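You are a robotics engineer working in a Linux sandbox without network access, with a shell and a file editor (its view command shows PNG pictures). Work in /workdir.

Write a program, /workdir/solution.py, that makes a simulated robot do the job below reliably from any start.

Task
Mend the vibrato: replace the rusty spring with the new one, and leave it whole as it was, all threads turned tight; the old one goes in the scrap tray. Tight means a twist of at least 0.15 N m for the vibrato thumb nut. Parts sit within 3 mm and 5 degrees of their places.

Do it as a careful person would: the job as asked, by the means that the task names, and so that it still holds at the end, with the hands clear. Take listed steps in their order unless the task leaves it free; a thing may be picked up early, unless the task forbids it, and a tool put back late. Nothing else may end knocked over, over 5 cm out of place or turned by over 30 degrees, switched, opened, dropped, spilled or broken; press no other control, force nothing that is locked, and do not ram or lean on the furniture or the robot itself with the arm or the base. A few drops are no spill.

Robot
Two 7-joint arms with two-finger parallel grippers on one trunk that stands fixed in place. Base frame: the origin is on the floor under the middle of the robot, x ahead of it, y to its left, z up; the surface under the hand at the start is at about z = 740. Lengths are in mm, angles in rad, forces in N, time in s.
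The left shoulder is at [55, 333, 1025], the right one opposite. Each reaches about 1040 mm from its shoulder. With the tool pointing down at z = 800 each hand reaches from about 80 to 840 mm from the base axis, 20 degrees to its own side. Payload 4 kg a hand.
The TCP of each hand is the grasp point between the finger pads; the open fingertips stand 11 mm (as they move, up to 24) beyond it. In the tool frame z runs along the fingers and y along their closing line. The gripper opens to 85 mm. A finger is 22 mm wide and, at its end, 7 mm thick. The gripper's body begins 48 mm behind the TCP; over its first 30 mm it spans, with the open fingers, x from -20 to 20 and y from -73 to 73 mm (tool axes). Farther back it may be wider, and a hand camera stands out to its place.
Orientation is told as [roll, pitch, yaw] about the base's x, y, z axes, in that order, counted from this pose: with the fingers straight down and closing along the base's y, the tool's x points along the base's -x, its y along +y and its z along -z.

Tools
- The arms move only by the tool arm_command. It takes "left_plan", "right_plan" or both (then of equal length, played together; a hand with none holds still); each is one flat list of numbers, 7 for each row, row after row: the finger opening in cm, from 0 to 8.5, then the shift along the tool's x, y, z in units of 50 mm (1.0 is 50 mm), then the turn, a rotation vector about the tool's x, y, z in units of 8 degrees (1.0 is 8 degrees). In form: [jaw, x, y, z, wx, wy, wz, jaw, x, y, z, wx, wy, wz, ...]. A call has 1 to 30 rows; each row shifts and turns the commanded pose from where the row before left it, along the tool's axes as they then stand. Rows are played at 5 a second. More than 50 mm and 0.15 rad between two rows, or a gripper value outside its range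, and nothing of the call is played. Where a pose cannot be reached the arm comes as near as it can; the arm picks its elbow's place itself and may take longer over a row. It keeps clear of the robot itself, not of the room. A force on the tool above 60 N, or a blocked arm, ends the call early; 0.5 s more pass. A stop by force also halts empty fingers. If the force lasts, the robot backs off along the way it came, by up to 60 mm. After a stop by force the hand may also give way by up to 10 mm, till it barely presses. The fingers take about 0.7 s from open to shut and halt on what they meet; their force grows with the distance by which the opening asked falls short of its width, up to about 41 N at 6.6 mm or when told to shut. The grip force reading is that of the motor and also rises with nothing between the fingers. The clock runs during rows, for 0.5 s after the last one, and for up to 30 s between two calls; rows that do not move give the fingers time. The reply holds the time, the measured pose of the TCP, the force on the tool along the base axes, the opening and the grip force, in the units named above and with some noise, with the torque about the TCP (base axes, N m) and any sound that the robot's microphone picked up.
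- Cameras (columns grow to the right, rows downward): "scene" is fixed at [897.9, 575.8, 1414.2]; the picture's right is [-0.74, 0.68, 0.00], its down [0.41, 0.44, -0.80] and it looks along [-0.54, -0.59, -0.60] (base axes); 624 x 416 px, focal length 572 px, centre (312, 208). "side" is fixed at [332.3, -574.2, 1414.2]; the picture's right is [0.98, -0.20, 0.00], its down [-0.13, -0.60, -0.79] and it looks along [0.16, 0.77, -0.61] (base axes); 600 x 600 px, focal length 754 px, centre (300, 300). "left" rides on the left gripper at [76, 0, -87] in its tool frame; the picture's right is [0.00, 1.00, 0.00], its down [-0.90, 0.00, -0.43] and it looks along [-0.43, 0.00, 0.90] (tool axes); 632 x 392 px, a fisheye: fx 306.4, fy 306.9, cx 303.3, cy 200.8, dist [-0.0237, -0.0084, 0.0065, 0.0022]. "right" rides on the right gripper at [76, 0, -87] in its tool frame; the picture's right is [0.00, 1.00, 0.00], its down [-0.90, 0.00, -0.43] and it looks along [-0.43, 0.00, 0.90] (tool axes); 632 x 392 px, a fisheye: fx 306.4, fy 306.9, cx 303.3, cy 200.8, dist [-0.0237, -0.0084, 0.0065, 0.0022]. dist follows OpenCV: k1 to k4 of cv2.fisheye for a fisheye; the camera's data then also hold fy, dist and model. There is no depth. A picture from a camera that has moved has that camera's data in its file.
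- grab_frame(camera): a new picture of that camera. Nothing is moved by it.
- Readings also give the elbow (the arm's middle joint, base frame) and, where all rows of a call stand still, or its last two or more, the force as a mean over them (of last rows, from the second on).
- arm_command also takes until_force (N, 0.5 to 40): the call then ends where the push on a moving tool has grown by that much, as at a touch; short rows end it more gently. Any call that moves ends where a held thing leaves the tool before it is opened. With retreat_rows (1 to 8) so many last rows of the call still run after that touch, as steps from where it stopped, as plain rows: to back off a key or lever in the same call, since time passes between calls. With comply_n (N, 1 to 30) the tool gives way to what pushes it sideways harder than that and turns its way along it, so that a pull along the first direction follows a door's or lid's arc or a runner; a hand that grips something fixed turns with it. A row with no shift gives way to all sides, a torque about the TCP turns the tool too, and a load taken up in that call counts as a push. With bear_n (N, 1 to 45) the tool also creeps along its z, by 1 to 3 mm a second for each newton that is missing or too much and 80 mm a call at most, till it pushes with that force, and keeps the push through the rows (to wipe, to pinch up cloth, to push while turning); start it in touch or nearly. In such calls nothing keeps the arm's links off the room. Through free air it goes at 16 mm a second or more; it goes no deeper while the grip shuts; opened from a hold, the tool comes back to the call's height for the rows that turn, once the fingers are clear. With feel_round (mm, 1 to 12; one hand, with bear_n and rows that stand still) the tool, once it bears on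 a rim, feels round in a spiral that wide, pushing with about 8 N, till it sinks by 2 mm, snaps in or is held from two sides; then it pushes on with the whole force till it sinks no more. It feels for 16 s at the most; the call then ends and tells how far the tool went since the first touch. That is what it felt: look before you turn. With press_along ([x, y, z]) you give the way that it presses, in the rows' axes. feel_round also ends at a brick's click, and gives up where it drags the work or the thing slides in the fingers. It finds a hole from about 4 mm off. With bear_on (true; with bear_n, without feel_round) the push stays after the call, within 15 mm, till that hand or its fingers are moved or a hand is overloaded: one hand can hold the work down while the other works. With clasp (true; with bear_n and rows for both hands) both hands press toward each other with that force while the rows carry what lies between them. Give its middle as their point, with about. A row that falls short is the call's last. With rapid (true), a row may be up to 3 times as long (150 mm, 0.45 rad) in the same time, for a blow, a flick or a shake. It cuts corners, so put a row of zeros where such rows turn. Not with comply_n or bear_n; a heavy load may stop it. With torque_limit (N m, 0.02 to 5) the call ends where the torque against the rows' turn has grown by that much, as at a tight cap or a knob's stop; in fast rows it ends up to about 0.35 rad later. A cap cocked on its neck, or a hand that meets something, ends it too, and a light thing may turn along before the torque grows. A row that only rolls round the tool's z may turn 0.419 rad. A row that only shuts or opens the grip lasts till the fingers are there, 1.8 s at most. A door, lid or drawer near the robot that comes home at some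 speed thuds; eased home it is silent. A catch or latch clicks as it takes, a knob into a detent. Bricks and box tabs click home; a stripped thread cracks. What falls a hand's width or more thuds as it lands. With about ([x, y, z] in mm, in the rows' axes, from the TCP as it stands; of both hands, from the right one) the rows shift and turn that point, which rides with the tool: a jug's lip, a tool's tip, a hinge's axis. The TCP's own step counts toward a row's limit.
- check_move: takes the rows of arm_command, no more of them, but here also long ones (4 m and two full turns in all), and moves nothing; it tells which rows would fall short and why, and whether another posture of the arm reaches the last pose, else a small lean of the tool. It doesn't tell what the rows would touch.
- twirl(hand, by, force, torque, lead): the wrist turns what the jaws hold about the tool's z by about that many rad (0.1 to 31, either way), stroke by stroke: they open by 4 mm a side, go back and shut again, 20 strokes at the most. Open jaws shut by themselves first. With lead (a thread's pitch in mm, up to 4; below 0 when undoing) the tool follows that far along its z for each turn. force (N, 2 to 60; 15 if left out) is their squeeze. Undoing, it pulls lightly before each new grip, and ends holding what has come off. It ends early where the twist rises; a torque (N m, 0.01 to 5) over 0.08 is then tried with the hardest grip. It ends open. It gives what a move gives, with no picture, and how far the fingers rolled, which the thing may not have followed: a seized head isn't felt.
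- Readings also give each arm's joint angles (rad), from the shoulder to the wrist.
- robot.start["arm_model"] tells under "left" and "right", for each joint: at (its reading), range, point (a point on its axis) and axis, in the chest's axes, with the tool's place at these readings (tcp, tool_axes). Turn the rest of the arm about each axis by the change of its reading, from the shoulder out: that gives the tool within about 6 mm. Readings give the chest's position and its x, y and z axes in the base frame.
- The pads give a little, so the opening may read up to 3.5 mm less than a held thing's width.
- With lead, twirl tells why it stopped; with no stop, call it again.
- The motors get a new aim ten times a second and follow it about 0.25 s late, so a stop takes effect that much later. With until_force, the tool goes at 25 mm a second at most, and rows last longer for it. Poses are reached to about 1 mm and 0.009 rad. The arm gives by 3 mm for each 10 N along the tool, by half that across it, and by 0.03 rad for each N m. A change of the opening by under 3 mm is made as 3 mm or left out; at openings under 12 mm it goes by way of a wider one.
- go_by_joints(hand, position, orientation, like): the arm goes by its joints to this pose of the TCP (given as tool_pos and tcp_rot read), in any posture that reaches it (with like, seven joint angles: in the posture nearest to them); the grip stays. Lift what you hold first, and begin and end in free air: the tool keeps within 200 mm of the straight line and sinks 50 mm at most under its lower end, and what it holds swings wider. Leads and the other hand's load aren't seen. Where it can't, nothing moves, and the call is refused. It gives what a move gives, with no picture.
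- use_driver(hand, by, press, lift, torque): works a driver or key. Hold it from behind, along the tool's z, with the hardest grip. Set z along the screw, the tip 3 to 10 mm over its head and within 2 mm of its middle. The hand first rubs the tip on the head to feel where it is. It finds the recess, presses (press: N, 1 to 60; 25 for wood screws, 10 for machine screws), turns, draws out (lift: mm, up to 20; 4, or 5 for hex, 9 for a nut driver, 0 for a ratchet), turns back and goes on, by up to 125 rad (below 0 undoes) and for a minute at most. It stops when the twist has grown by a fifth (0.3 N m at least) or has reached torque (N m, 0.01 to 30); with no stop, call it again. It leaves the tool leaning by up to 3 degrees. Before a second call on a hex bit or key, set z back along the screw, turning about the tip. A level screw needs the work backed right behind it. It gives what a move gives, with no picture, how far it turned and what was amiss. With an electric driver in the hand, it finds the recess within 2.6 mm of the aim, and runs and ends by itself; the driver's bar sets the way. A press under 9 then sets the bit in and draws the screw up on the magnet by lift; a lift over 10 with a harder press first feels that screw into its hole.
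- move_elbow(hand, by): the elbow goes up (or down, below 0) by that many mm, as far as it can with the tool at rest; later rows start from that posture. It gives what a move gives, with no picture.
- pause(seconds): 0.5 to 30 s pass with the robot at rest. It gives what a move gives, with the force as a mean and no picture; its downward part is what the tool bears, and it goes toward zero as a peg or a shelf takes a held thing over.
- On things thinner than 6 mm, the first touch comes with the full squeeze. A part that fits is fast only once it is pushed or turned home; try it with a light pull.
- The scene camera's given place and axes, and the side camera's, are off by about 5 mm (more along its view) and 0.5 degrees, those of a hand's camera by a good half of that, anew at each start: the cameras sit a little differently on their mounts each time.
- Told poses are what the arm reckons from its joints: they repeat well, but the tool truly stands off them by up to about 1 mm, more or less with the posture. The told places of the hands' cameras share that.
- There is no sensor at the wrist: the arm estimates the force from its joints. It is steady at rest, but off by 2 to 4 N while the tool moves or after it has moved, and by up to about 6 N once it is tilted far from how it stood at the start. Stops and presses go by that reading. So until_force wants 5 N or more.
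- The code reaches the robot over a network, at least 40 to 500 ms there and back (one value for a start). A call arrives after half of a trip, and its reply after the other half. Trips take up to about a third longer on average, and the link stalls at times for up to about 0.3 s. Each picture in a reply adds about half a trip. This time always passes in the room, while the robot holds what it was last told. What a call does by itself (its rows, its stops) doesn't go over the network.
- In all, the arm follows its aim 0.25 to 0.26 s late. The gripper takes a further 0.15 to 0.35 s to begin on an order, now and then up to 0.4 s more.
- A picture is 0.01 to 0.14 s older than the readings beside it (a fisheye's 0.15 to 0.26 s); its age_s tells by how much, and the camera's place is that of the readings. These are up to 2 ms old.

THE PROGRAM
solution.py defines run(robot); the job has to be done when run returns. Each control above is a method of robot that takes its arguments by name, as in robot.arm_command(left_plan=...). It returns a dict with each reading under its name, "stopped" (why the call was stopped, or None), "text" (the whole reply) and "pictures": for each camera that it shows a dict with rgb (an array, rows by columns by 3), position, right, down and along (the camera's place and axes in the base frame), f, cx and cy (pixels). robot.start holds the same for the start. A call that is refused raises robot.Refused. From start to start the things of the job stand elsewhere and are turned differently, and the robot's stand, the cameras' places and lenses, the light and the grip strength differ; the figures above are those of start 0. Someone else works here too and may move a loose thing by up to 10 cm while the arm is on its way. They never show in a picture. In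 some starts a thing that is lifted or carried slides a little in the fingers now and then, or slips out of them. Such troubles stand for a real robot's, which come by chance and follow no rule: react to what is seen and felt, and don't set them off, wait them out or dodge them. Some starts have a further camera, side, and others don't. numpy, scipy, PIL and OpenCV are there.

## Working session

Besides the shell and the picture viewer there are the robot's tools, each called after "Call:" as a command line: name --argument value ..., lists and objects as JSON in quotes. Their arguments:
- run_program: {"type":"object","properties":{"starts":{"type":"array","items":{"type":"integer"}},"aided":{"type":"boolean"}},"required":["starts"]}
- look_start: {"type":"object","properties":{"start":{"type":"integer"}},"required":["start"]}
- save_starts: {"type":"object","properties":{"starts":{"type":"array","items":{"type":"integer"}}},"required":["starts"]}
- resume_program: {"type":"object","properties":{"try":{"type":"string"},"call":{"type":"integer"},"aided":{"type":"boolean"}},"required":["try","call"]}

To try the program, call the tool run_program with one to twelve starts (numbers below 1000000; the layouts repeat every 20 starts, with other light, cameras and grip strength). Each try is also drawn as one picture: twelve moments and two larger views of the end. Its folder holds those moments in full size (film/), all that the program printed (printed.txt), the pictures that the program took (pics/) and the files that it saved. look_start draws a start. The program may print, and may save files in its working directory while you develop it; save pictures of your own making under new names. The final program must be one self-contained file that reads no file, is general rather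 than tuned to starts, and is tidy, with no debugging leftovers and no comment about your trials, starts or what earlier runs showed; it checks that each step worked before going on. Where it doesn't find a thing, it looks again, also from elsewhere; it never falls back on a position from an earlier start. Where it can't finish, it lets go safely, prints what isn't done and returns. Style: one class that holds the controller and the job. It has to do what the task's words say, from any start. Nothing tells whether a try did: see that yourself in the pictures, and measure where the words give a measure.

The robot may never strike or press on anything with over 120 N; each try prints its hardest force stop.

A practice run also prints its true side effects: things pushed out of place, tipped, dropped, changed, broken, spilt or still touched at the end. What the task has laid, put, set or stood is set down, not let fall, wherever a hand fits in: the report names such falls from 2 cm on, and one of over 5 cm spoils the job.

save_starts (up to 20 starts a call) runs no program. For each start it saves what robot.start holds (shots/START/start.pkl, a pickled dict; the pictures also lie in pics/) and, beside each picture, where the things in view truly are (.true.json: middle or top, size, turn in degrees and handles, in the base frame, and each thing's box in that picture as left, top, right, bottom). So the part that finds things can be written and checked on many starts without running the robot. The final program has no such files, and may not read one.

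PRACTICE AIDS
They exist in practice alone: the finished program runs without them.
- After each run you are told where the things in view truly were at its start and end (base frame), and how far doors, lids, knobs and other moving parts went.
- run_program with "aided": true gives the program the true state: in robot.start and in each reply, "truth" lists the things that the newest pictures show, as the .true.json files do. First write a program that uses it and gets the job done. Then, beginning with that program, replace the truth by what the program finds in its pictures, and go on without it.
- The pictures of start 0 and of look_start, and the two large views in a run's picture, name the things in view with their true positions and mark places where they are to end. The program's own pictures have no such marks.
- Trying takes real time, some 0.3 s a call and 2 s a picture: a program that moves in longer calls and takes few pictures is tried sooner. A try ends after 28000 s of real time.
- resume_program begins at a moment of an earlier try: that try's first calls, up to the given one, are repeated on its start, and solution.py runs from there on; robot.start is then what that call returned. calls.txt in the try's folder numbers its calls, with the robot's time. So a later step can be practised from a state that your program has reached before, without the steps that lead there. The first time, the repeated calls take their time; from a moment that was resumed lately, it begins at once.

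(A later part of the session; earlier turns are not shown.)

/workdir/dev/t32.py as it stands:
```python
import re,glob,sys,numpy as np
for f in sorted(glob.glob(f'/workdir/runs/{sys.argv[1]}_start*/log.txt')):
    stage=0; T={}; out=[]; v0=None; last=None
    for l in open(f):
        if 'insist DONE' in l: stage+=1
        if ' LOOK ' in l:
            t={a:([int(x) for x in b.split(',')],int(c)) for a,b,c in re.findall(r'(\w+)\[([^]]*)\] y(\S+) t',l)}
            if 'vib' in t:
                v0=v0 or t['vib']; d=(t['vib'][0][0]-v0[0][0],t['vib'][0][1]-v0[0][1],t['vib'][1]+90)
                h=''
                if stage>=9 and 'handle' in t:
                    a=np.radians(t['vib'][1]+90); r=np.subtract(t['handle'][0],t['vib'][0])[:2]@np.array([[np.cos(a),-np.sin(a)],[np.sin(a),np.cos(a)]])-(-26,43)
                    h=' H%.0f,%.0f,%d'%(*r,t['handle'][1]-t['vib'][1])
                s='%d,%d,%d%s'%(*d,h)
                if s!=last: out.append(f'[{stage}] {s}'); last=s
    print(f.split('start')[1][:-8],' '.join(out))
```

```bash
cd /workdir/dev; sed -n 330,419p ../runs/024_start1037/log.txt | cut -c1-260
```

```text
226 t376 put_on<_run_code<_run_module_as_main r arm [370.4 38.0 870.6 | 91.0 0.3 -0.1] F [0.6, 0.1, -0.9] w 27.6 q7 -2.44     
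   > insist DONE ['wrapped', 'handle', 'put_on']
227 t377 travel<look_at<find r arm [275.6 35.6 878.2 | 91.0 0.2 -0.2] F [0.0, 0.4, -0.6] w 59.7 q7 -2.608     
228 LOOK look<look_at<find new[370, 4, 802] y-13 t0 cap[370, 4, 818] y-87 t0 handle[370, 52, 824] y-89 t1 nut[276, -23, 759] y156 t0 old[519, -151, 770] y-86 t0 vib[396, 10, 793] y-89 t0 tray[518, -151, 766] y-95 t0
   > detect thumb nut [276.2 -25.2 759.1 | 0.0 0.0 0.0] 1.00
   > plan_grasp [276.2 -25.2 778.8 | 90.7 0.0 0.0] cost -6.0 jaw 36 yaw 0.00 pitch 0.00
229 t379 travel<pick_up<fetch r arm [277.1 -25.4 806.6 | 91.0 0.3 -0.1] F [0.8, 1.4, 0.6] w 35.7 q7 -2.52     
230 LOOK look<pick_up<fetch new[370, 4, 802] y-13 t0 cap[370, 4, 818] y-87 t0 handle[370, 52, 824] y-89 t1 nut[276, -23, 759] y156 t0 old[519, -151, 770] y-86 t0 vib[396, 10, 793] y-89 t0 tray[518, -151, 766] y-95 t0
   > fit_resting thumb nut [276.2 -25.2 759.1 | 0.0 0.0 0.0] -> [276.1 -25.1 759.1 | 0.0 0.0 0.0] 0.83
231 t380 pick_up<fetch<get_hold_of r arm [276.3 -25.4 794.2 | 91.0 0.3 -0.1] F [1.3, 0.3, 1.4] w 35.7 q7 -2.52     
232 t382 lower<pick_up<fetch r arm [276.6 -26.0 778.8 | 91.0 0.3 -0.1] F [-0.1, 0.1, 0.4] w 35.7 q7 -2.517     
   > lower goal [276.1 -25.1 778.8 | -269.3 0.0 0.0] touch None
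233 t384 close_on<pick_up<fetch r arm [276.7 -25.8 778.8 | 91.0 0.3 -0.1] F [-0.1, -0.1, 0.4] w 20.4 q7 -2.517     
   > close_on True [  0.78   0.   -19.74]
234 t385 pick_up<fetch<get_hold_of r arm [276.4 -25.6 790.5 | 91.0 0.3 -0.2] F [0.3, -0.2, -2.3] w 20.4 q7 -2.55     
235 LOOK look<check_grasp<start_nut new[370, 4, 802] y-13 t0 cap[370, 4, 818] y-87 t0 handle[370, 52, 824] y-89 t1 nut[276, -23, 771] y157 t0 old[519, -151, 770] y-86 t0 vib[396, 10, 793] y-89 t0 tray[518, -151, 766] y-95 t0
   > inhand nut [1.93 0.41 0.25] tilt 0
   > fit_resting thumb nut [276.4 -24.9 770.8 | 91.0 0.3 -0.2] -> [276.4 -24.8 770.8 | 91.0 0.3 -0.2] 1.00
236 t387 travel<hover_over_stud<start_nut r arm [276.1 -25.4 865.4 | 91.0 0.3 -0.1] F [0.2, -0.6, -1.5] w 20.4 q7 -2.529     
237 t388 travel<hover_over_stud<start_nut r arm [294.7 -19.5 866.9 | 143.2 0.4 0.0] F [-0.2, 1.1, -0.2] w 14.1 q7 -1.731 STOP stopped in row 7 (right hand): the held thing left the tool; the commanded pose is now the measured one    
238 t390 check_still_held<travel<hover_over_stud r arm [294.5 -19.6 866.7 | 143.1 0.4 0.0] F [-0.5, 0.8, -0.1] w 30.0 q7 -1.733     
!! InterruptedError bring the thumb nut slipped out of the fingers
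239 t392 travel<look_at<find r arm [245.6 16.8 877.8 | 143.1 0.3 0.0] F [1.9, -0.9, -1.0] w 60.0 q7 -1.878     
240 LOOK look<look_at<find new[370, 4, 802] y-13 t0 cap[370, 4, 818] y-87 t1 handle[370, 52, 824] y-89 t1 nut[275, -31, 759] y-156 t0 old[519, -151, 770] y-86 t0 vib[396, 10, 793] y-89 t0 tray[518, -151, 766] y-95 t0
   > detect thumb nut [275.3 -32.3 759.1 | 0.0 0.0 0.0] 0.98
   > plan_grasp [275.3 -32.3 778.8 | 135.7 0.0 0.0] cost -5.9 jaw 36 yaw 0.00 pitch 0.00
241 t394 travel<pick_up<fetch r arm [275.7 -32.5 806.1 | 135.5 0.0 0.1] F [-0.5, 0.7, 0.0] w 36.0 q7 -1.887     
242 LOOK look<pick_up<fetch new[370, 4, 802] y-13 t0 cap[370, 4, 818] y-87 t0 handle[370, 52, 824] y-89 t1 nut[275, -31, 759] y-156 t0 old[519, -151, 770] y-86 t0 vib[396, 10, 793] y-89 t0 tray[518, -151, 766] y-95 t0
   > fit_resting thumb nut [275.3 -32.3 759.1 | 0.0 0.0 0.0] -> [275.0 -32.7 759.1 | 0.0 0.0 0.0] 0.98
243 t395 pick_up<fetch<get_hold_of r arm [274.9 -32.6 795.0 | 135.5 0.0 0.1] F [0.9, 0.1, 1.5] w 36.0 q7 -1.895     
244 t397 lower<pick_up<fetch r arm [274.7 -33.0 779.1 | 135.5 0.0 0.1] F [1.0, 0.4, 0.8] w 36.0 q7 -1.902     
   > lower goal [275.0 -32.7 778.8 | 135.7 0.0 0.0] touch None
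245 t399 close_on<pick_up<fetch r arm [274.7 -33.0 779.2 | 135.5 0.0 0.1] F [0.1, 0.7, 0.2] w 20.4 q7 -1.902     
   > close_on True [  0.02  -0.   -20.14]
246 t400 pick_up<fetch<get_hold_of r arm [274.7 -33.1 790.8 | 135.5 0.0 0.1] F [0.4, -0.4, -1.9] w 20.4 q7 -1.894     
247 LOOK look<check_grasp<start_nut new[370, 4, 802] y-13 t0 cap[370, 4, 818] y-87 t1 handle[370, 52, 824] y-89 t1 nut[273, -32, 771] y-157 t0 old[519, -151, 770] y-86 t0 vib[396, 10, 793] y-89 t0 tray[518, -151, 766] y-95 t0
   > inhand nut [1.97 0.37 0.34] tilt 0
   > fit_resting thumb nut [274.7 -33.1 770.7 | 135.5 0.0 0.1] -> [274.3 -32.8 770.7 | 135.5 0.0 0.1] 1.00
248 t401 travel<hover_over_stud<start_nut r arm [275.5 -33.1 865.8 | 135.6 0.0 0.1] F [0.5, 0.5, -1.2] w 20.4 q7 -1.854     
249 t408 travel<hover_over_stud<start_nut r arm [371.0 2.9 874.2 | 2.1 0.0 0.2] F [0.0, -0.3, 0.1] w 20.4 q7 1.58     
250 LOOK look<check_vibrato<hover_over_stud new[370, 4, 802] y-13 t0 cap[370, 4, 818] y-87 t1 handle[370, 52, 824] y-89 t1 nut[372, 3, 854] y70 t0 old[519, -151, 770] y-86 t0 vib[396, 10, 793] y-89 t0 tray[518, -151, 766] y-95 t0
   > inhand nut [ 0.99 -0.02 -0.06] tilt 0
   > fit [370.0 2.3 753.1 | 90.9 0.0 0.0] 0.93 mount [1.7 -3.4 -0.2 | -0.4 0.0 -0.2]
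251 t409 start_nut<screw_on<_run_code r arm [370.4 2.0 866.1 | 2.0 0.0 0.2] F [1.1, -0.4, 0.3] w 20.4 q7 1.567     
252 t412 lower<start_nut<screw_on r arm [369.7 2.6 858.7 | 2.0 0.0 0.2] F [0.1, 0.7, 0.4] w 20.4 q7 1.559 STOP stopped in row 12 (right hand): the force on the tool changed by as much as was asked; the commanded pose now     
   > lower goal [370.0 2.3 854.2 | 362.3 0.0 0.0] touch 858.7
253 t417 turn_nut<start_nut<screw_on r arm [369.4 1.8 858.4 | 92.1 -0.1 -0.1] F [0.7, -0.5, 2.8] w 20.4 q7 -1.475     
254 t418 nut_is_free<start_nut<screw_on r arm [369.4 1.8 858.4 | 92.2 -0.1 -0.1] F [1.4, 0.4, -2.8] w 20.4 q7 -1.475     
255 t419 nut_is_free<start_nut<screw_on r arm [369.4 1.8 858.4 | 92.2 -0.2 -0.1] F [-1.5, 0.4, 1.9] w 20.4 q7 -1.475     
256 t420 let_go<grasp_nut_anew<screw_on r arm [369.7 1.9 857.6 | 92.2 -0.2 -0.1] F [2.2, 0.2, 0.6] w 34.5 q7 -1.473     
257 t424 grasp_nut_anew<screw_on<_run_code r arm [370.8 2.0 858.1 | 2.2 0.1 0.1] F [0.4, -0.2, -0.8] w 34.5 q7 1.515     
258 t426 close_on<grasp_nut_anew<screw_on r arm [370.3 1.9 857.7 | 2.2 0.2 -0.1] F [0.5, 0.2, -0.2] w 20.4 q7 1.517     
   > close_on True [ -0.18   0.   -20.51]
259 t430 turn_nut<screw_on<_run_code r arm [369.9 3.2 857.5 | 91.7 -0.4 -0.1] F [-2.7, -0.8, -0.8] w 20.4 q7 -1.527     
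260 t432 let_go<grasp_nut_anew<screw_on r arm [370.2 1.9 856.1 | 92.2 0.0 0.1] F [0.4, 1.3, 0.6] w 34.5 q7 -1.524     
261 t436 grasp_nut_anew<screw_on<_run_code r arm [370.6 2.1 855.9 | 2.2 0.2 0.2] F [-0.4, 1.0, 0.1] w 34.5 q7 1.543     
262 t438 close_on<grasp_nut_anew<screw_on r arm [370.4 1.4 855.8 | 2.1 0.2 0.0] F [0.5, -2.0, 0.7] w 20.4 q7 1.543     
   > close_on True [ -0.28   0.   -19.36]
263 t442 turn_nut<screw_on<_run_code r arm [369.8 3.1 855.5 | 92.1 -0.6 -0.1] F [-2.9, -2.1, 0.8] w 20.4 q7 -1.499     
264 t443 let_go<screw_on<_run_code r arm [370.0 2.5 855.0 | 92.1 -0.1 0.1] F [-0.1, -0.3, 1.1] w 34.5 q7 -1.506     
265 t444 screw_on<_run_code<_run_module_as_main r arm [369.7 2.3 885.6 | 92.1 -0.2 0.1] F [0.2, 0.5, -1.0] w 34.5 q7 -1.545     
   > insist DONE ['wrapped', 'thumb nut', 'screw_on']
266 t451 travel<hover_over_stud<tighten r arm [370.2 2.2 873.2 | -29.5 0.0 0.2] F [-0.1, 0.5, 0.4] w 34.5 q7 1.972     
267 t452 travel<hover_over_stud<tighten r arm [370.2 1.8 871.2 | 2.2 0.0 0.1] F [0.8, 0.0, 0.6] w 34.5 q7 2.419     
268 LOOK look<check_vibrato<hover_over_stud new[370, 2, 802] y-12 t0 cap[370, 2, 818] y-86 t1 handle[369, 49, 823] y-89 t1 nut[369, 2, 837] y-20 t0 old[519, -151, 770] y-86 t0 vib[395, 8, 793] y-89 t0 tray[518, -151, 766] y-95 t0
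   > fit [369.4 0.6 753.1 | 91.3 0.0 0.0] 0.94 mount [1.7 -3.4 -0.2 | -0.4 0.0 -0.2]
269 t453 left_hand_away<set_rest<check_vibrato l arm [370.1 154.2 805.3 | 90.0 64.9 0.0] F [-0.1, 2.8, 0.1] w 0.0 q7 1.319     
270 t454 left_hand_away<set_rest<check_vibrato l arm [370.6 199.4 806.5 | 89.9 65.0 -0.2] F [-1.3, 1.8, -1.6] w 0.0 q7 1.393     
271 t455 left_hand_away<set_rest<check_vibrato l arm [369.8 239.6 925.9 | 89.9 64.6 -0.3] F [-2.5, 2.4, -3.6] w 0.0 q7 1.323     
272 t456 set_rest<check_vibrato<hover_over_stud l arm [364.6 220.7 924.1 | 91.5 64.9 0.2] F [-2.7, 3.4, -0.8] w 0.0 q7 1.293     
273 t457 set_rest<check_vibrato<hover_over_stud l arm [364.2 190.4 803.9 | 91.4 65.2 0.2] F [-0.7, 1.1, -1.4] w 0.0 q7 1.391     
274 t458 set_rest<check_vibrato<hover_over_stud l arm [366.9 153.3 803.3 | 91.5 64.6 0.2] F [-1.5, 9.6, -1.5] w 0.0 q7 1.325     
275 t460 set_rest<check_vibrato<hover_over_stud l arm [366.0 151.7 812.8 | 91.5 64.7 0.1] F [-0.4, 7.3, -3.8] w 0.0 q7 1.309     
276 t462 lower<tighten<_run_code r arm [370.3 1.8 865.8 | 2.1 0.0 0.1] F [0.7, 0.0, 1.9] w 34.5 q7 2.435 STOP stopped in row 4 (right hand): the force on the tool changed by as much as was asked; the commanded pose now l    
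277 t463 lower<tighten<_run_code r arm [369.7 1.1 865.6 | 2.1 0.0 0.0] F [-0.3, 1.4, 0.9] w 34.5 q7 2.431 STOP stopped in row 5 (right hand): the force on the tool changed by as much as was asked; the commanded pose now l    
   > lower goal [369.4 0.6 858.1 | 362.2 0.0 0.0] touch 865.6
278 t466 tighten<_run_code<_run_module_as_main r twi [369.8 0.9 866.4 | 2.1 0.0 0.0] F [0.2, 0.0, 0.9] w 0.0 q7 2.433 STOP the jaws are shut, and hold nothing   0.0 
279 t468 tighten<_run_code<_run_module_as_main r twi [369.8 0.9 866.4 | 2.1 0.0 0.0] F [0.1, 0.0, 0.9] w 0.0 q7 2.433 STOP the jaws are shut, and hold nothing   0.0 
280 t470 tighten<_run_code<_run_module_as_main r twi [369.9 0.9 866.4 | 2.1 0.0 0.0] F [0.2, -0.1, 1.0] w 0.0 q7 2.433 STOP the jaws are shut, and hold nothing   0.0 
281 t472 tighten<_run_code<_run_module_as_main r twi [369.9 0.9 866.4 | 2.1 0.0 0.0] F [0.2, -0.1, 0.9] w 0.0 q7 2.433 STOP the jaws are shut, and hold nothing   0.0 
282 t474 tighten<_run_code<_run_module_as_main r twi [369.9 0.9 866.4 | 2.1 0.0 0.0] F [0.3, -0.2, 0.9] w 0.0 q7 2.433 STOP the jaws are shut, and hold nothing   0.0 
283 t476 tighten<_run_code<_run_module_as_main r twi [369.9 0.9 866.4 | 2.1 0.0 0.0] F [0.3, -0.2, 1.0] w 0.0 q7 2.433 STOP the jaws are shut, and hold nothing   0.0 
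284 t478 tighten<_run_code<_run_module_as_main r twi [369.9 0.9 866.4 | 2.1 0.0 0.0] F [0.2, -0.2, 1.0] w 0.0 q7 2.433 STOP the jaws are shut, and hold nothing   0.0 
285 t481 tighten<_run_code<_run_module_as_main r twi [369.9 0.9 866.4 | 2.1 0.0 0.0] F [0.3, -0.2, 1.0] w 0.0 q7 2.433 STOP the jaws are shut, and hold nothing   0.0 
!! RuntimeError tighten the nut does not come tight
286 t482 rise<withdraw<_run_code r arm [369.1 0.3 942.9 | 2.1 -0.1 0.1] F [0.2, 1.0, -1.4] w 0.0 q7 2.407     
287 t482 left_hand_away<withdraw<_run_code l arm [365.6 151.9 805.3 | 91.4 64.9 0.1] F [-0.9, 3.0, 0.6] w 0.0 q7 1.323     
288 t483 left_hand_away<withdraw<_run_code l arm [364.2 197.3 805.3 | 91.4 64.9 0.0] F [-0.5, 1.7, -2.2] w 0.0 q7 1.395     
289 t485 left_hand_away<withdraw<_run_code l arm [363.5 236.8 925.7 | 91.3 64.6 -0.1] F [-1.5, 1.1, -2.6] w 0.0 q7 1.323     
END 484.6 cpu 11.874752297
```

```bash
cd /workdir/dev; sed -n 1072,1345p sol.py
```

```text
    def left_hand_away(self):
        if self.rest is not None:
            self.move(raised(self.aim["left"], -8), hand="left")
            self.move(self.aim["left"] + np.r_[axes(self.rest) @ (45, 0, 0), 0, 0, 0], hand="left")
            self.move(self.aim["left"] + np.r_[axes(self.rest) @ (40, 0, 120), 0, 0, 0], hand="left")
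            self.rest = None

    def set_rest(self):
        """Bring the shut left fingers just under the tail of the handle; while they bear it, they slide along."""
        rest = shifted(shifted(self.site, 137, 0, THINGS[HANDLE].level - 1.5, pitch=REST_PITCH), 11, 0, 10)
        rest[YAW] = self.aim["left"][YAW] + wrap(rest[YAW] - self.aim["left"][YAW])
        if self.stack[-1:] != [HANDLE]:
            self.left_hand_away()
            for back, up in ((70, 110), (40, -10), (0, -10)):
                self.move_fully(rest + np.r_[axes(self.site) @ (back, 0, up), 0, 0, 0], 0, hand="left")
        self.rest = self.site.copy()
        self.move(rest, hand="left", step=2.5, wait=1)

    # ------------------------------------------------------ work at the stud

    def hand_for(self, name, yaw=None, sag=0.0):
        """The hand's pose when it grasps a part on the stud."""
        thing, part = THINGS[name], shifted(self.on_stud(name), pitch=sag)
        hand = shifted(part, thing.grip, 0, finger_reach(thing.width) - min(thing.height / 2 - 1, 4))
        hand[YAW] = hand[YAW] if yaw is None else yaw
        return self.unwound(hand)

    def stroke_yaw(self, sense):
        """The yaw over the stud from which the wrist can make a whole stroke in this sense."""
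        hand = make_pose(self.site[:3], self.aim["right"][YAW])
        return hand[YAW] - sense * STROKE / 2 - self.wrist_angle(hand)

    def hover_over_stud(self, hand_pose, jaw=None):
        """Hover over the pose that hand_pose() gives until the vibrato is seen to stand still."""
        for _ in range(5):
            hand = hand_pose()
            lowest = to_base(hand, self.right_hand_points(self.jaw["right"] if jaw is None else jaw))[:, Z].min()
            self.travel(raised(hand, self.site[Z] + STUD_TOP + 14 - lowest), jaw)
            if self.check_vibrato() < 2.5:
                return self.unwound(hand_pose())
        raise RuntimeError("the vibrato does not stand still")

    def take_off(self, name):
        """Lift the topmost part off the stud. The handle may have sagged onto the roller."""
        for sag in (0.0, SAG) if name == HANDLE else (0.0,):
            hand = self.hover_over_stud(lambda: self.hand_for(name, sag=sag), THINGS[name].width + 14)
            touch = self.lower(hand, step=4, expected=hand[Z] + 0.5)
            if (touch is None or touch < hand[Z] + 3) and self.close_on(name, self.on_stud(name)):
                self.stack.remove(name)
                return self.lift_off_stud(hand)
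        self.not_on_stud(name)

    def not_on_stud(self, name):
        self.move(raised(self.aim["right"], 50))
        self.loose[name] = self.on_stud(name)
        self.stack.remove(name)
        raise InterruptedError(f"the {name} is not on the stud")

    def lift_off_stud(self, hand):
        self.move_fully(raised(hand, STUD_TOP + 7 - THINGS[self.held.name].level), step=4)

    def nut_is_free(self, hand):
        """Pull lightly: a nut that is still on its thread holds the hand back."""
        before = self.measured()[Z]
        for lift in (2.5, 6.0):
            self.move(raised(hand, lift), wait=2, loaded=True)
            if self.measured()[Z] < min(before + 0.85 * lift - 0.2, hand[Z] + lift - 0.8):
                self.move(hand, loaded=True)
                return False
        return True

    def turn_nut(self, hand, sense):
        """One stroke with the nut in the fingers, following its thread. Gives the hand's new pose."""
        end = hand + (0, 0, sense * PITCH_OF_THREAD * STROKE / (2 * np.pi), sense * STROKE, 0, 0)
        self.nut_rise = np.clip(self.nut_rise + end[Z] - hand[Z], 0, STUD_TOP - THINGS[NUT].level)
        self.move_fully(end, loaded=True)
        return end

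    def grasp_nut_anew(self, hand, sense):
        """Let go, turn back by a stroke and grasp again. Gives the hand's new pose."""
        self.let_go()
        hand = hand - (0, 0, 0, sense * STROKE, 0, 0)
        self.move_fully(hand)
        if not self.close_on(NUT, raised(hand, 4 - finger_reach(THINGS[NUT].width))):
            raise InterruptedError("the nut is not between the fingers")
        return hand

    def unscrew(self):
        hand = self.hover_over_stud(lambda: self.hand_for(NUT, self.stroke_yaw(1)), THINGS[NUT].width + 14)
        hand = raised(hand, self.nut_rise)
        self.lower(hand, step=4, expected=hand[Z] + 0.5)
        if not self.close_on(NUT, raised(hand, 4 - finger_reach(THINGS[NUT].width))):
            self.not_on_stud(NUT)
        for _ in range(16):
            hand = self.turn_nut(hand, 1)
            if self.nut_is_free(hand):
                self.stack.remove(NUT)
                return
            hand = self.grasp_nut_anew(hand, 1)
        raise RuntimeError("the nut does not come off")

    def check_grasp(self):
        """Look at the part in the fingers; set it down again if it has slid or sits off the middle."""
        name, view = self.held.name, self.look()
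        pose = self.held_pose(self.measured())
        seen, share = self.fit_resting(name, self.model(name, view), pose, view, (10, 6, 3, 3), (X,))
        slide = to_own(pose, seen[:3])[X]
        if share > 0.5 and (abs(slide) > 1.5 or abs(self.held.offset[X] + THINGS[name].grip + slide) > 2):
            self.park()
            raise InterruptedError(f"the {name} has slid in the fingers")

    def seat_pose(self, yaw):
        """The hand's pose when the part that it holds is home on the stud."""
        home = self.on_stud(self.held.name)
        home[YAW] = yaw
        return shifted(home, *-self.held.offset)

    def feel_way_home(self, home):
        """Lower the held part to its seat. Where it stands on an edge, slide it round in a spiral until it sinks."""
        turns = np.sqrt(np.arange(1, 97) * 4 * np.pi)
        spiral = (0.11 * turns * (np.cos(turns), np.sin(turns))).T
        hand = home.copy()
        for _ in range(4):
            level = self.lower(raised(hand, -5), expected=home[Z])
            if level is None or level < home[Z] + 1.8:
                return level is not None
            for stretch in np.split(spiral, 16):
                path = [make_pose((*(hand[:2] + step), level - 1.5), home[YAW]) for step in stretch]
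                self.move(path[-1], via=path[:-1], loaded=True)
                if self.measured()[Z] < level - 0.8:
                    break
            else:
                return False
            hand[:2] = self.measured()[:2]
        return False

    def put_on(self):
        """Slip the held part over the stud and let go of it once it is home."""
        self.check_grasp()
        name = self.held.name
        home = self.hover_over_stud(lambda: self.seat_pose(self.site[YAW]))
        self.move_fully(raised(home, STUD_TOP - THINGS[name].level + 3), step=4)
        seated = self.feel_way_home(home)
        hand = make_pose((*self.aim["right"][:2], home[Z]), home[YAW])
        if not seated:
            self.lift_off_stud(hand)
            self.park()
            raise InterruptedError(f"the {name} would not go home")
        self.stack.append(self.let_go()[0])
        self.move_fully(raised(hand, STUD_TOP - THINGS[name].level + 11))

    def start_nut(self):
        """Set the nut on the stud and turn it until it has taken the thread. Gives the hand's pose."""
        self.check_grasp()
        home = self.hover_over_stud(lambda: self.seat_pose(self.stroke_yaw(-1)))
        entry = STUD_TOP - THINGS[NUT].level
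        for x, y in ((0, 0), (0, 0), (1.2, 0), (-1.2, 0)):
            hand = shifted(home, x, y)
            self.move_fully(raised(hand, entry + 5), step=4)
            touch = self.lower(raised(hand, entry - 6), step=1.0, expected=hand[Z] + entry - 1)
            if touch is None:
                break
            hand[Z] = touch - 1
            self.stack.append(NUT)
            self.nut_rise = entry
            hand = self.turn_nut(hand, -1)
            if not self.nut_is_free(hand):
                return hand
            self.stack.remove(NUT)
        self.move_fully(raised(self.aim["right"], 12))
        self.park()
        raise InterruptedError("the nut would not take the thread")

    def screw_on(self):
        hand = self.start_nut()
        hand[:2] = self.site[:2]
        for _ in range(2):
            hand = self.turn_nut(self.grasp_nut_anew(hand, -1), -1)
        self.let_go()
        self.move(raised(hand, 30))

    def tighten(self):
        """Turn the nut until the twist is reached and it turns no further, then make sure that it is down."""
        hand = self.hover_over_stud(lambda: self.hand_for(NUT, self.stroke_yaw(-1)), THINGS[NUT].width + 12)
        self.lower(raised(hand, self.nut_rise + 0.5), step=4)
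        for _ in range(8):
            self.reading.update(self.robot.twirl(hand="right", by=18.0, force=20, lead=PITCH_OF_THREAD, torque=TWIST))
            self.aim["right"], self.jaw["right"] = self.measured(), self.reading["right_grip_width"]
            tight = "torque asked for" in (self.reading["stopped"] or "")
            if tight and abs(self.reading["fingers rolled"]) < 0.15:
                break
        else:
            raise RuntimeError("the nut does not come tight")
        self.move_fully(make_pose(raised(self.aim["right"], 30)[:3], self.aim["right"][YAW]))
        proud = self.measure_nut_top() - self.site[Z] - THINGS[NUT].level - THINGS[NUT].height
        if proud > 2:
            raise RuntimeError(f"the nut is tight but stands {proud:.0f} mm too high")

    # ------------------------------------------------------------- the job

    def get_hold_of(self, name):
        if self.held and name in self.stack:
            self.let_go()
        if self.held:
            return
        if name not in self.stack:
            self.fetch(name)
        elif name == NUT:
            self.unscrew()
        else:
            self.take_off(name)

    def bring(self, name, deliver):
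        self.get_hold_of(name)
        deliver()

    def insist(self, step, *arguments):
        """Take a step, and take it again whenever something comes between."""
        for _ in range(14):
            try:
                return step(*arguments)
            except InterruptedError as trouble:
                print(f"Trying again: {trouble}.")
        raise RuntimeError("too many tries went wrong")

    def prepare(self):
        self.take_stock()
        self.hover_over_stud(lambda: self.hand_for(NUT), 36)
        self.set_rest()

    def withdraw(self):
        """Put down whatever is still held and take both hands clear."""
        try:
            if self.held and self.held.name not in self.stack:
                self.insist(lambda: self.held and self.park())
        except RuntimeError as trouble:
            print(f"Could not lay the part aside: {trouble}.")
        if self.held:
            self.let_go()
        if self.site is not None:
            self.rise()
            self.left_hand_away()

    def run(self):
        steps = [("find the vibrato", self.find_vibrato),
                 ("take stock and support the handle", self.prepare),
                 ("take off the thumb nut", self.bring, NUT, self.park),
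                 ("take off the handle", self.bring, HANDLE, self.park),
                 ("take off the spring cap", self.bring, CAP, self.park),
                 ("put the rusty spring in the scrap tray", self.bring, OLD, self.scrap),
                 ("put on the new spring", self.bring, NEW, self.put_on),
                 ("put the spring cap back", self.bring, CAP, self.put_on),
                 ("put the handle back", self.bring, HANDLE, self.put_on),
                 ("screw the thumb nut on", self.bring, NUT, self.screw_on),
                 ("tighten the thumb nut", self.tighten)]
        try:
            while steps:
                self.insist(*steps[0][1:])
                steps.pop(0)
            print("The vibrato is mended.")
        except (RuntimeError, self.robot.Refused) as trouble:
            print(f"Stopped: {trouble}. Not done: {'; '.join(step[0] for step in steps)}.")
        self.withdraw()


def run(robot):
    VibratoMender(robot).run()
```

```bash
cd /workdir/dev; sed -n 593,690p sol.py; sed -n 1,110p sol.py
```

```text
    def spot_vibrato(self, views):
        """Rough pose: a block on the mat, with the bright plate toward one end. None if there is none."""
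        def pattern(block, plate):
            return ((block > 0) & (block < 24), (block < 0) & (block > -24)), (plate < 0, (plate > 0) & (block < 0))

        level = TABLE_Z + BOARD_HEIGHT if self.site is None else self.site[Z]
        pose, score = self.match(views, level, [("mat", 30), ("brass", 36)], VIBRATO_BOXES[:2], pattern)
        return pose if score > 0.9 else None

    def find_vibrato(self):
        views = [self.make_view(self.reading["pictures"][hand], hand) for hand in ("right", "left")]
        self.stand_by("left", 0)
        self.stand_by("right", 85)
        for position in (None, (420, -50, 1040), (420, 150, 1040), (420, -250, 1040)):
            if position:
                self.move(self.unwound(make_pose(position)), wait=1)
                views = [self.look()]
            for view in views:
                self.site = self.spot_vibrato([view])
                if self.site is not None:
                    return
        raise RuntimeError("the vibrato is nowhere to be seen")

    def survey(self):
        """Look at the vibrato from four sides, which also tells how the camera sits on the hand."""
        for _ in range(4):
            views = []
            sides = [(-20, -20, 1), (15, -25, 0), (10, 0, 3), (0, 0, 2)]
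            hands = [self.unwound(shifted(self.site, x, y, 150, yaw=-k * QUARTER + 2 * QUARTER)) for x, y, k in sides]
            for hand in sorted(hands, key=lambda pose: -pose[YAW]):
                self.move(hand, 85, wait=1)
                views.append(self.look())
            rough = self.spot_vibrato(views)
            if rough is None:
                rough = self.spot_vibrato(views[-1:])
            if rough is not None:
                self.mount[:] = 0
                self.site, share = self.fit(VIBRATO + NUT_IN_PLACE, rough, views, (X, Y, Z, YAW),
                                            (12, 8, 5, 3, 3), calibrate=True)
                if share > 0.7:
                    return views
        raise RuntimeError("the vibrato could not be measured")

    def measure_nut_top(self, first_try=3.0):
        """Touch the top of the nut with the fingertips and give its height."""
        nominal = raised(self.site, THINGS[NUT].level + THINGS[NUT].height + finger_reach(12))
        nominal[YAW] = self.aim["right"][YAW]
        self.move_fully(raised(nominal, 25), 12, wait=1)
        self.move(raised(nominal, first_try), step=4, until_force=10)
        height = self.lower(raised(nominal, -14), step=1.0)
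        self.move_fully(raised(nominal, 40))
        if height is None:
            raise InterruptedError("the nut is not where it was seen")
        return height - finger_reach(self.reading["right_grip_width"])

    def take_stock(self):
        """Measure the vibrato and the board, and make sure that the new spring and the tray are there."""
        views = self.survey()
        level = self.measure_nut_top(first_try=12.0) - THINGS[NUT].level - THINGS[NUT].height
        self.mount[:3] += (0, 0, level - self.site[Z]) @ views[0].axes
        self.site[Z] = level
        self.move_fully(self.unwound(shifted(self.site, 0, 0, 190)), 85)
        self.move_fully(self.unwound(shifted(self.site, -90, 0, 190)), wait=1)
        views.append(self.look())
        self.site, _ = self.fit(VIBRATO + NUT_IN_PLACE, self.site, views, (X, Y, YAW), (5, 3, 3), calibrate=True)

        mat = np.any([self.plan_view(view, view.features["mat"], level) > 50 for view in views], axis=0)
        mat = cv2.morphologyEx(mat.astype(np.uint8), cv2.MORPH_OPEN, np.ones((5, 5), np.uint8))
        _, labels, stats, _ = cv2.connectedComponentsWithStats(mat)
        mat = GRID[labels == 1 + stats[1:, cv2.CC_STAT_AREA].argmax()]
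        centre, size, angle = cv2.minAreaRect(mat.astype(np.float32))
        self.board = (*centre, np.radians(angle), size[0] / 2 + 4, size[1] / 2 + 4, level)
        for view in views:
            self.map_ground(view)
        for name in (TRAY, NEW):
            seen = [found for view in views[-2:] for found in self.detect(name, view)]
            self.loose[name] = max(seen, key=lambda found: found[1])[0] if seen else self.find(name)

    def check_vibrato(self):
        """Measure the vibrato again, from where the hand is, and keep the rest under its handle."""
        for attempt in range(4):
            view = self.look()
            for start in (self.site, None):
                start = self.spot_vibrato([view]) if start is None else start
                if start is None:
                    continue
                site, share = self.fit(VIBRATO, start, [view], (X, Y, YAW))
                if share > 0.6:
                    site[YAW] = self.site[YAW] + wrap(site[YAW] - self.site[YAW])
                    moved, self.site = apart(site, self.site), site
                    if self.rest is not None and apart(shifted(site, 130), shifted(self.rest, 130)) > 5:
                        self.set_rest()
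                    return moved
            self.travel(shifted(self.site, 0, 0, 150 + 15 * attempt))
        raise RuntimeError("the vibrato is no longer to be seen")

    # ------------------------------------------------ finding loose things

"""Mend the vibrato: swap its rusty spring for the new one and tighten it again.

The right hand does the work and its camera does the seeing. The left hand is
a rest under the tail of the handle, which tips over once the nut is loose.

A pose is [x, y, z, yaw, pitch, roll] in the base frame (mm, rad). A hand's own
z points from the fingers to the wrist, its camera sits on its -x side. The
vibrato's own frame lies on the mat under the stud, with x toward the tail.
"""
from itertools import product
from types import SimpleNamespace

import cv2
import numpy as np
from scipy.spatial.transform import Rotation

X, Y, Z, YAW, PITCH, ROLL = range(6)
QUARTER = np.pi / 2


# ---------------------------------------------------------------- geometry

def wrap(angle, period=2 * np.pi):
    return (angle + period / 2) % period - period / 2


def ramp(value, zero, one):
    return np.clip((value - zero) / (one - zero), 0, 1)


def make_pose(position, yaw=0.0, pitch=0.0):
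    return np.array([*position, yaw, pitch, 0.0], float)


def axes(pose):
    (cy, cp, cr), (sy, sp, sr) = np.cos(pose[3:]), np.sin(pose[3:])
    return np.array([[cy * cp, cy * sp * sr - sy * cr, cy * sp * cr + sy * sr],
                     [sy * cp, sy * sp * sr + cy * cr, sy * sp * cr - cy * sr],
                     [-sp, cp * sr, cp * cr]])


def to_base(pose, points):
    return np.asarray(points, float) @ axes(pose).T + pose[:3]


def to_own(pose, points):
    return (np.asarray(points, float) - pose[:3]) @ axes(pose)


def shifted(pose, x=0.0, y=0.0, z=0.0, yaw=0.0, pitch=0.0, roll=0.0):
    """The pose moved along its own axes and turned further."""
    return np.r_[to_base(pose, (x, y, z)), pose[3:] + (yaw, pitch, roll)]


def raised(pose, by):
    return pose + (0, 0, by, 0, 0, 0)


def apart(a, b):
    return float(np.hypot(a[X] - b[X], a[Y] - b[Y]))


def slab(x, y, half_x, half_y, corner, heights):
    """Points round a rectangle with rounded corners, at each of the heights."""
    turn = (np.arange(32) + 0.5) * np.pi / 16
    ring = np.c_[np.cos(turn), np.sin(turn)]
    ring = np.sign(ring) * (half_x - corner, half_y - corner) + ring * corner + (x, y)
    return np.vstack([np.c_[ring, np.full(32, z)] for z in heights])


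def cylinder(radius, height, x=0.0, y=0.0):
    return slab(x, y, radius, radius, radius, (-height / 2, height / 2))


def arcs(z, *parts):
    """A flat ring of points through arcs, each given as x, y, radius, first and last angle in degrees."""
    return np.array([(x + radius * np.cos(turn), y + radius * np.sin(turn), z)
                     for x, y, radius, *ends in parts for turn in np.radians(np.linspace(*ends, 12))])


def outline(points, pose, eye):
    """Points along the outline of a flat ring or a convex body as the eye sees it; those just behind; just ahead."""
    if np.ptp(points[:, Z]) > 0:
        world = to_base(pose, points)
        flat = (world[:, :2] - eye[:2]) / np.maximum(eye[Z] - world[:, 2:], 1.0)
        points = points[cv2.convexHull((1000 * flat).astype(np.float32), returnPoints=False)[:, 0]]
    ring = np.vstack([points, points[0]])
    run = np.r_[0, np.cumsum(np.linalg.norm(np.diff(ring, axis=0), axis=1))]
    at = np.linspace(0, run[-1], max(48, int(run[-1] / 4)), endpoint=False)
    return [np.column_stack([np.interp(at + lead, run, c, period=run[-1]) for c in ring.T]) for lead in (0, -0.7, 0.7)]


def edge_offsets(image, pixels, normals, reach):
    """Where the image falls most steeply along each normal; whether it does at all; whether the place is in sight."""
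    steps = np.arange(-reach - 1.5, reach + 1.6, 0.5)
    grid = (pixels[:, None] + normals[:, None] * steps[:, None]).astype(np.float32)
    profile = cv2.remap(image, grid[..., 0], grid[..., 1], cv2.INTER_LINEAR, borderValue=np.nan)
    slope = np.nan_to_num(profile[:, :-4] - profile[:, 4:], nan=-1.0)
    best = (slope * (1 - 0.5 * (steps[2:-2] / (reach + 1)) ** 2))[:, 1:-1].argmax(axis=1) + 1
    before, peak, after = (slope[np.arange(len(best)), best + i] for i in (-1, 0, 1))
    between = np.clip(0.25 * (before - after) / np.minimum(before - 2 * peak + after, -1e-6), -0.5, 0.5)
    in_sight = np.isfinite(profile[:, np.abs(steps) <= 3]).all(axis=1)
    return steps[best + 2] + between, in_sight & (peak > 12), in_sight


def solid(image):
    """The feature without cracks, thin lines and small holes."""
    small, large = (cv2.getStructuringElement(cv2.MORPH_ELLIPSE, (size, size)) for size in (5, 7))
    clean = cv2.morphologyEx(cv2.morphologyEx(np.nan_to_num(image), cv2.MORPH_CLOSE, large), cv2.MORPH_OPEN, small)
    _, holes, stats, _ = cv2.connectedComponentsWithStats((clean < 50).astype(np.uint8), connectivity=4)
```

```bash
cd /workdir/dev; python t32.py 024 2>&1 | tail -40; ls ../runs/024_start1037/ ../runs/024_start1037/film
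```

```text
1014 [1] 0,0,0 [3] -1,0,0 [9] -1,0,0 H-1,-1,0 [10] -4,0,0 H1,-1,-1
1017 [1] 0,0,0 [2] 1,1,0 [9] 1,1,0 H0,0,0 [9] 1,1,0 H0,-1,0 [10] 0,2,0 H1,-1,-1
1030 [1] 0,0,0 [2] 0,-1,1 [5] 1,-1,1 [9] 1,-1,1 H1,-1,0 [10] 1,-3,1 H1,-1,0
1036 [1] 0,0,0 [2] 0,0,1 [4] -1,0,1 [6] -3,-1,1 [9] -3,-1,1 H-0,0,0 [9] -3,-1,1 H-0,-1,0 [10] -4,0,1 H-0,-1,0
1037 [1] 0,0,0 [2] 0,0,1 [9] 0,0,1 H1,-1,0 [10] -1,-2,1 H1,-2,0
1039 [1] 0,0,0 [2] 1,0,0 [5] 1,0,1 [8] 2,0,1 [9] 2,0,1 H1,0,-1 [9] 2,0,1 H1,-1,-1 [10] 2,0,1 H2,-1,-1
1041 [1] 0,0,0 [3] -1,0,0 [9] -1,0,0 H-1,-1,1 [10] -4,-2,0 H0,0,0
1054 [1] 0,0,0 [2] 1,2,0 [9] 1,2,0 H1,0,0 [9] 1,2,0 H1,-1,0 [10] 0,2,0 H1,0,-1
../runs/024_start1037/:
calls.txt
film
film.png
k006.pkl
k008.pkl
k010.pkl
k012.pkl
k020.pkl
k022.pkl
k028.pkl
k088.pkl
k091.pkl
k100.pkl
k103.pkl
k117.pkl
k130.pkl
k141.pkl
k146.pkl
k148.pkl
k154.pkl
k155.pkl
k157.pkl
k159.pkl
k161.pkl
k163.pkl
k165.pkl
k170.pkl
k173.pkl
k192.pkl
k195.pkl
k200.pkl
k203.pkl
k209.pkl
k212.pkl
k217.pkl
k222.pkl
k228.pkl
k230.pkl
k235.pkl
k240.pkl
k242.pkl
k247.pkl
k250.pkl
k268.pkl
log.txt
pics
printed.txt
solution.py

../runs/024_start1037/film:
00_0s.png
01_28s.png
02_51s.png
03_78s.png
04_106s.png
05_135s.png
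06_162s.png
07_202s.png
08_257s.png
09_322s.png
10_399s.png
11_485s.png
```

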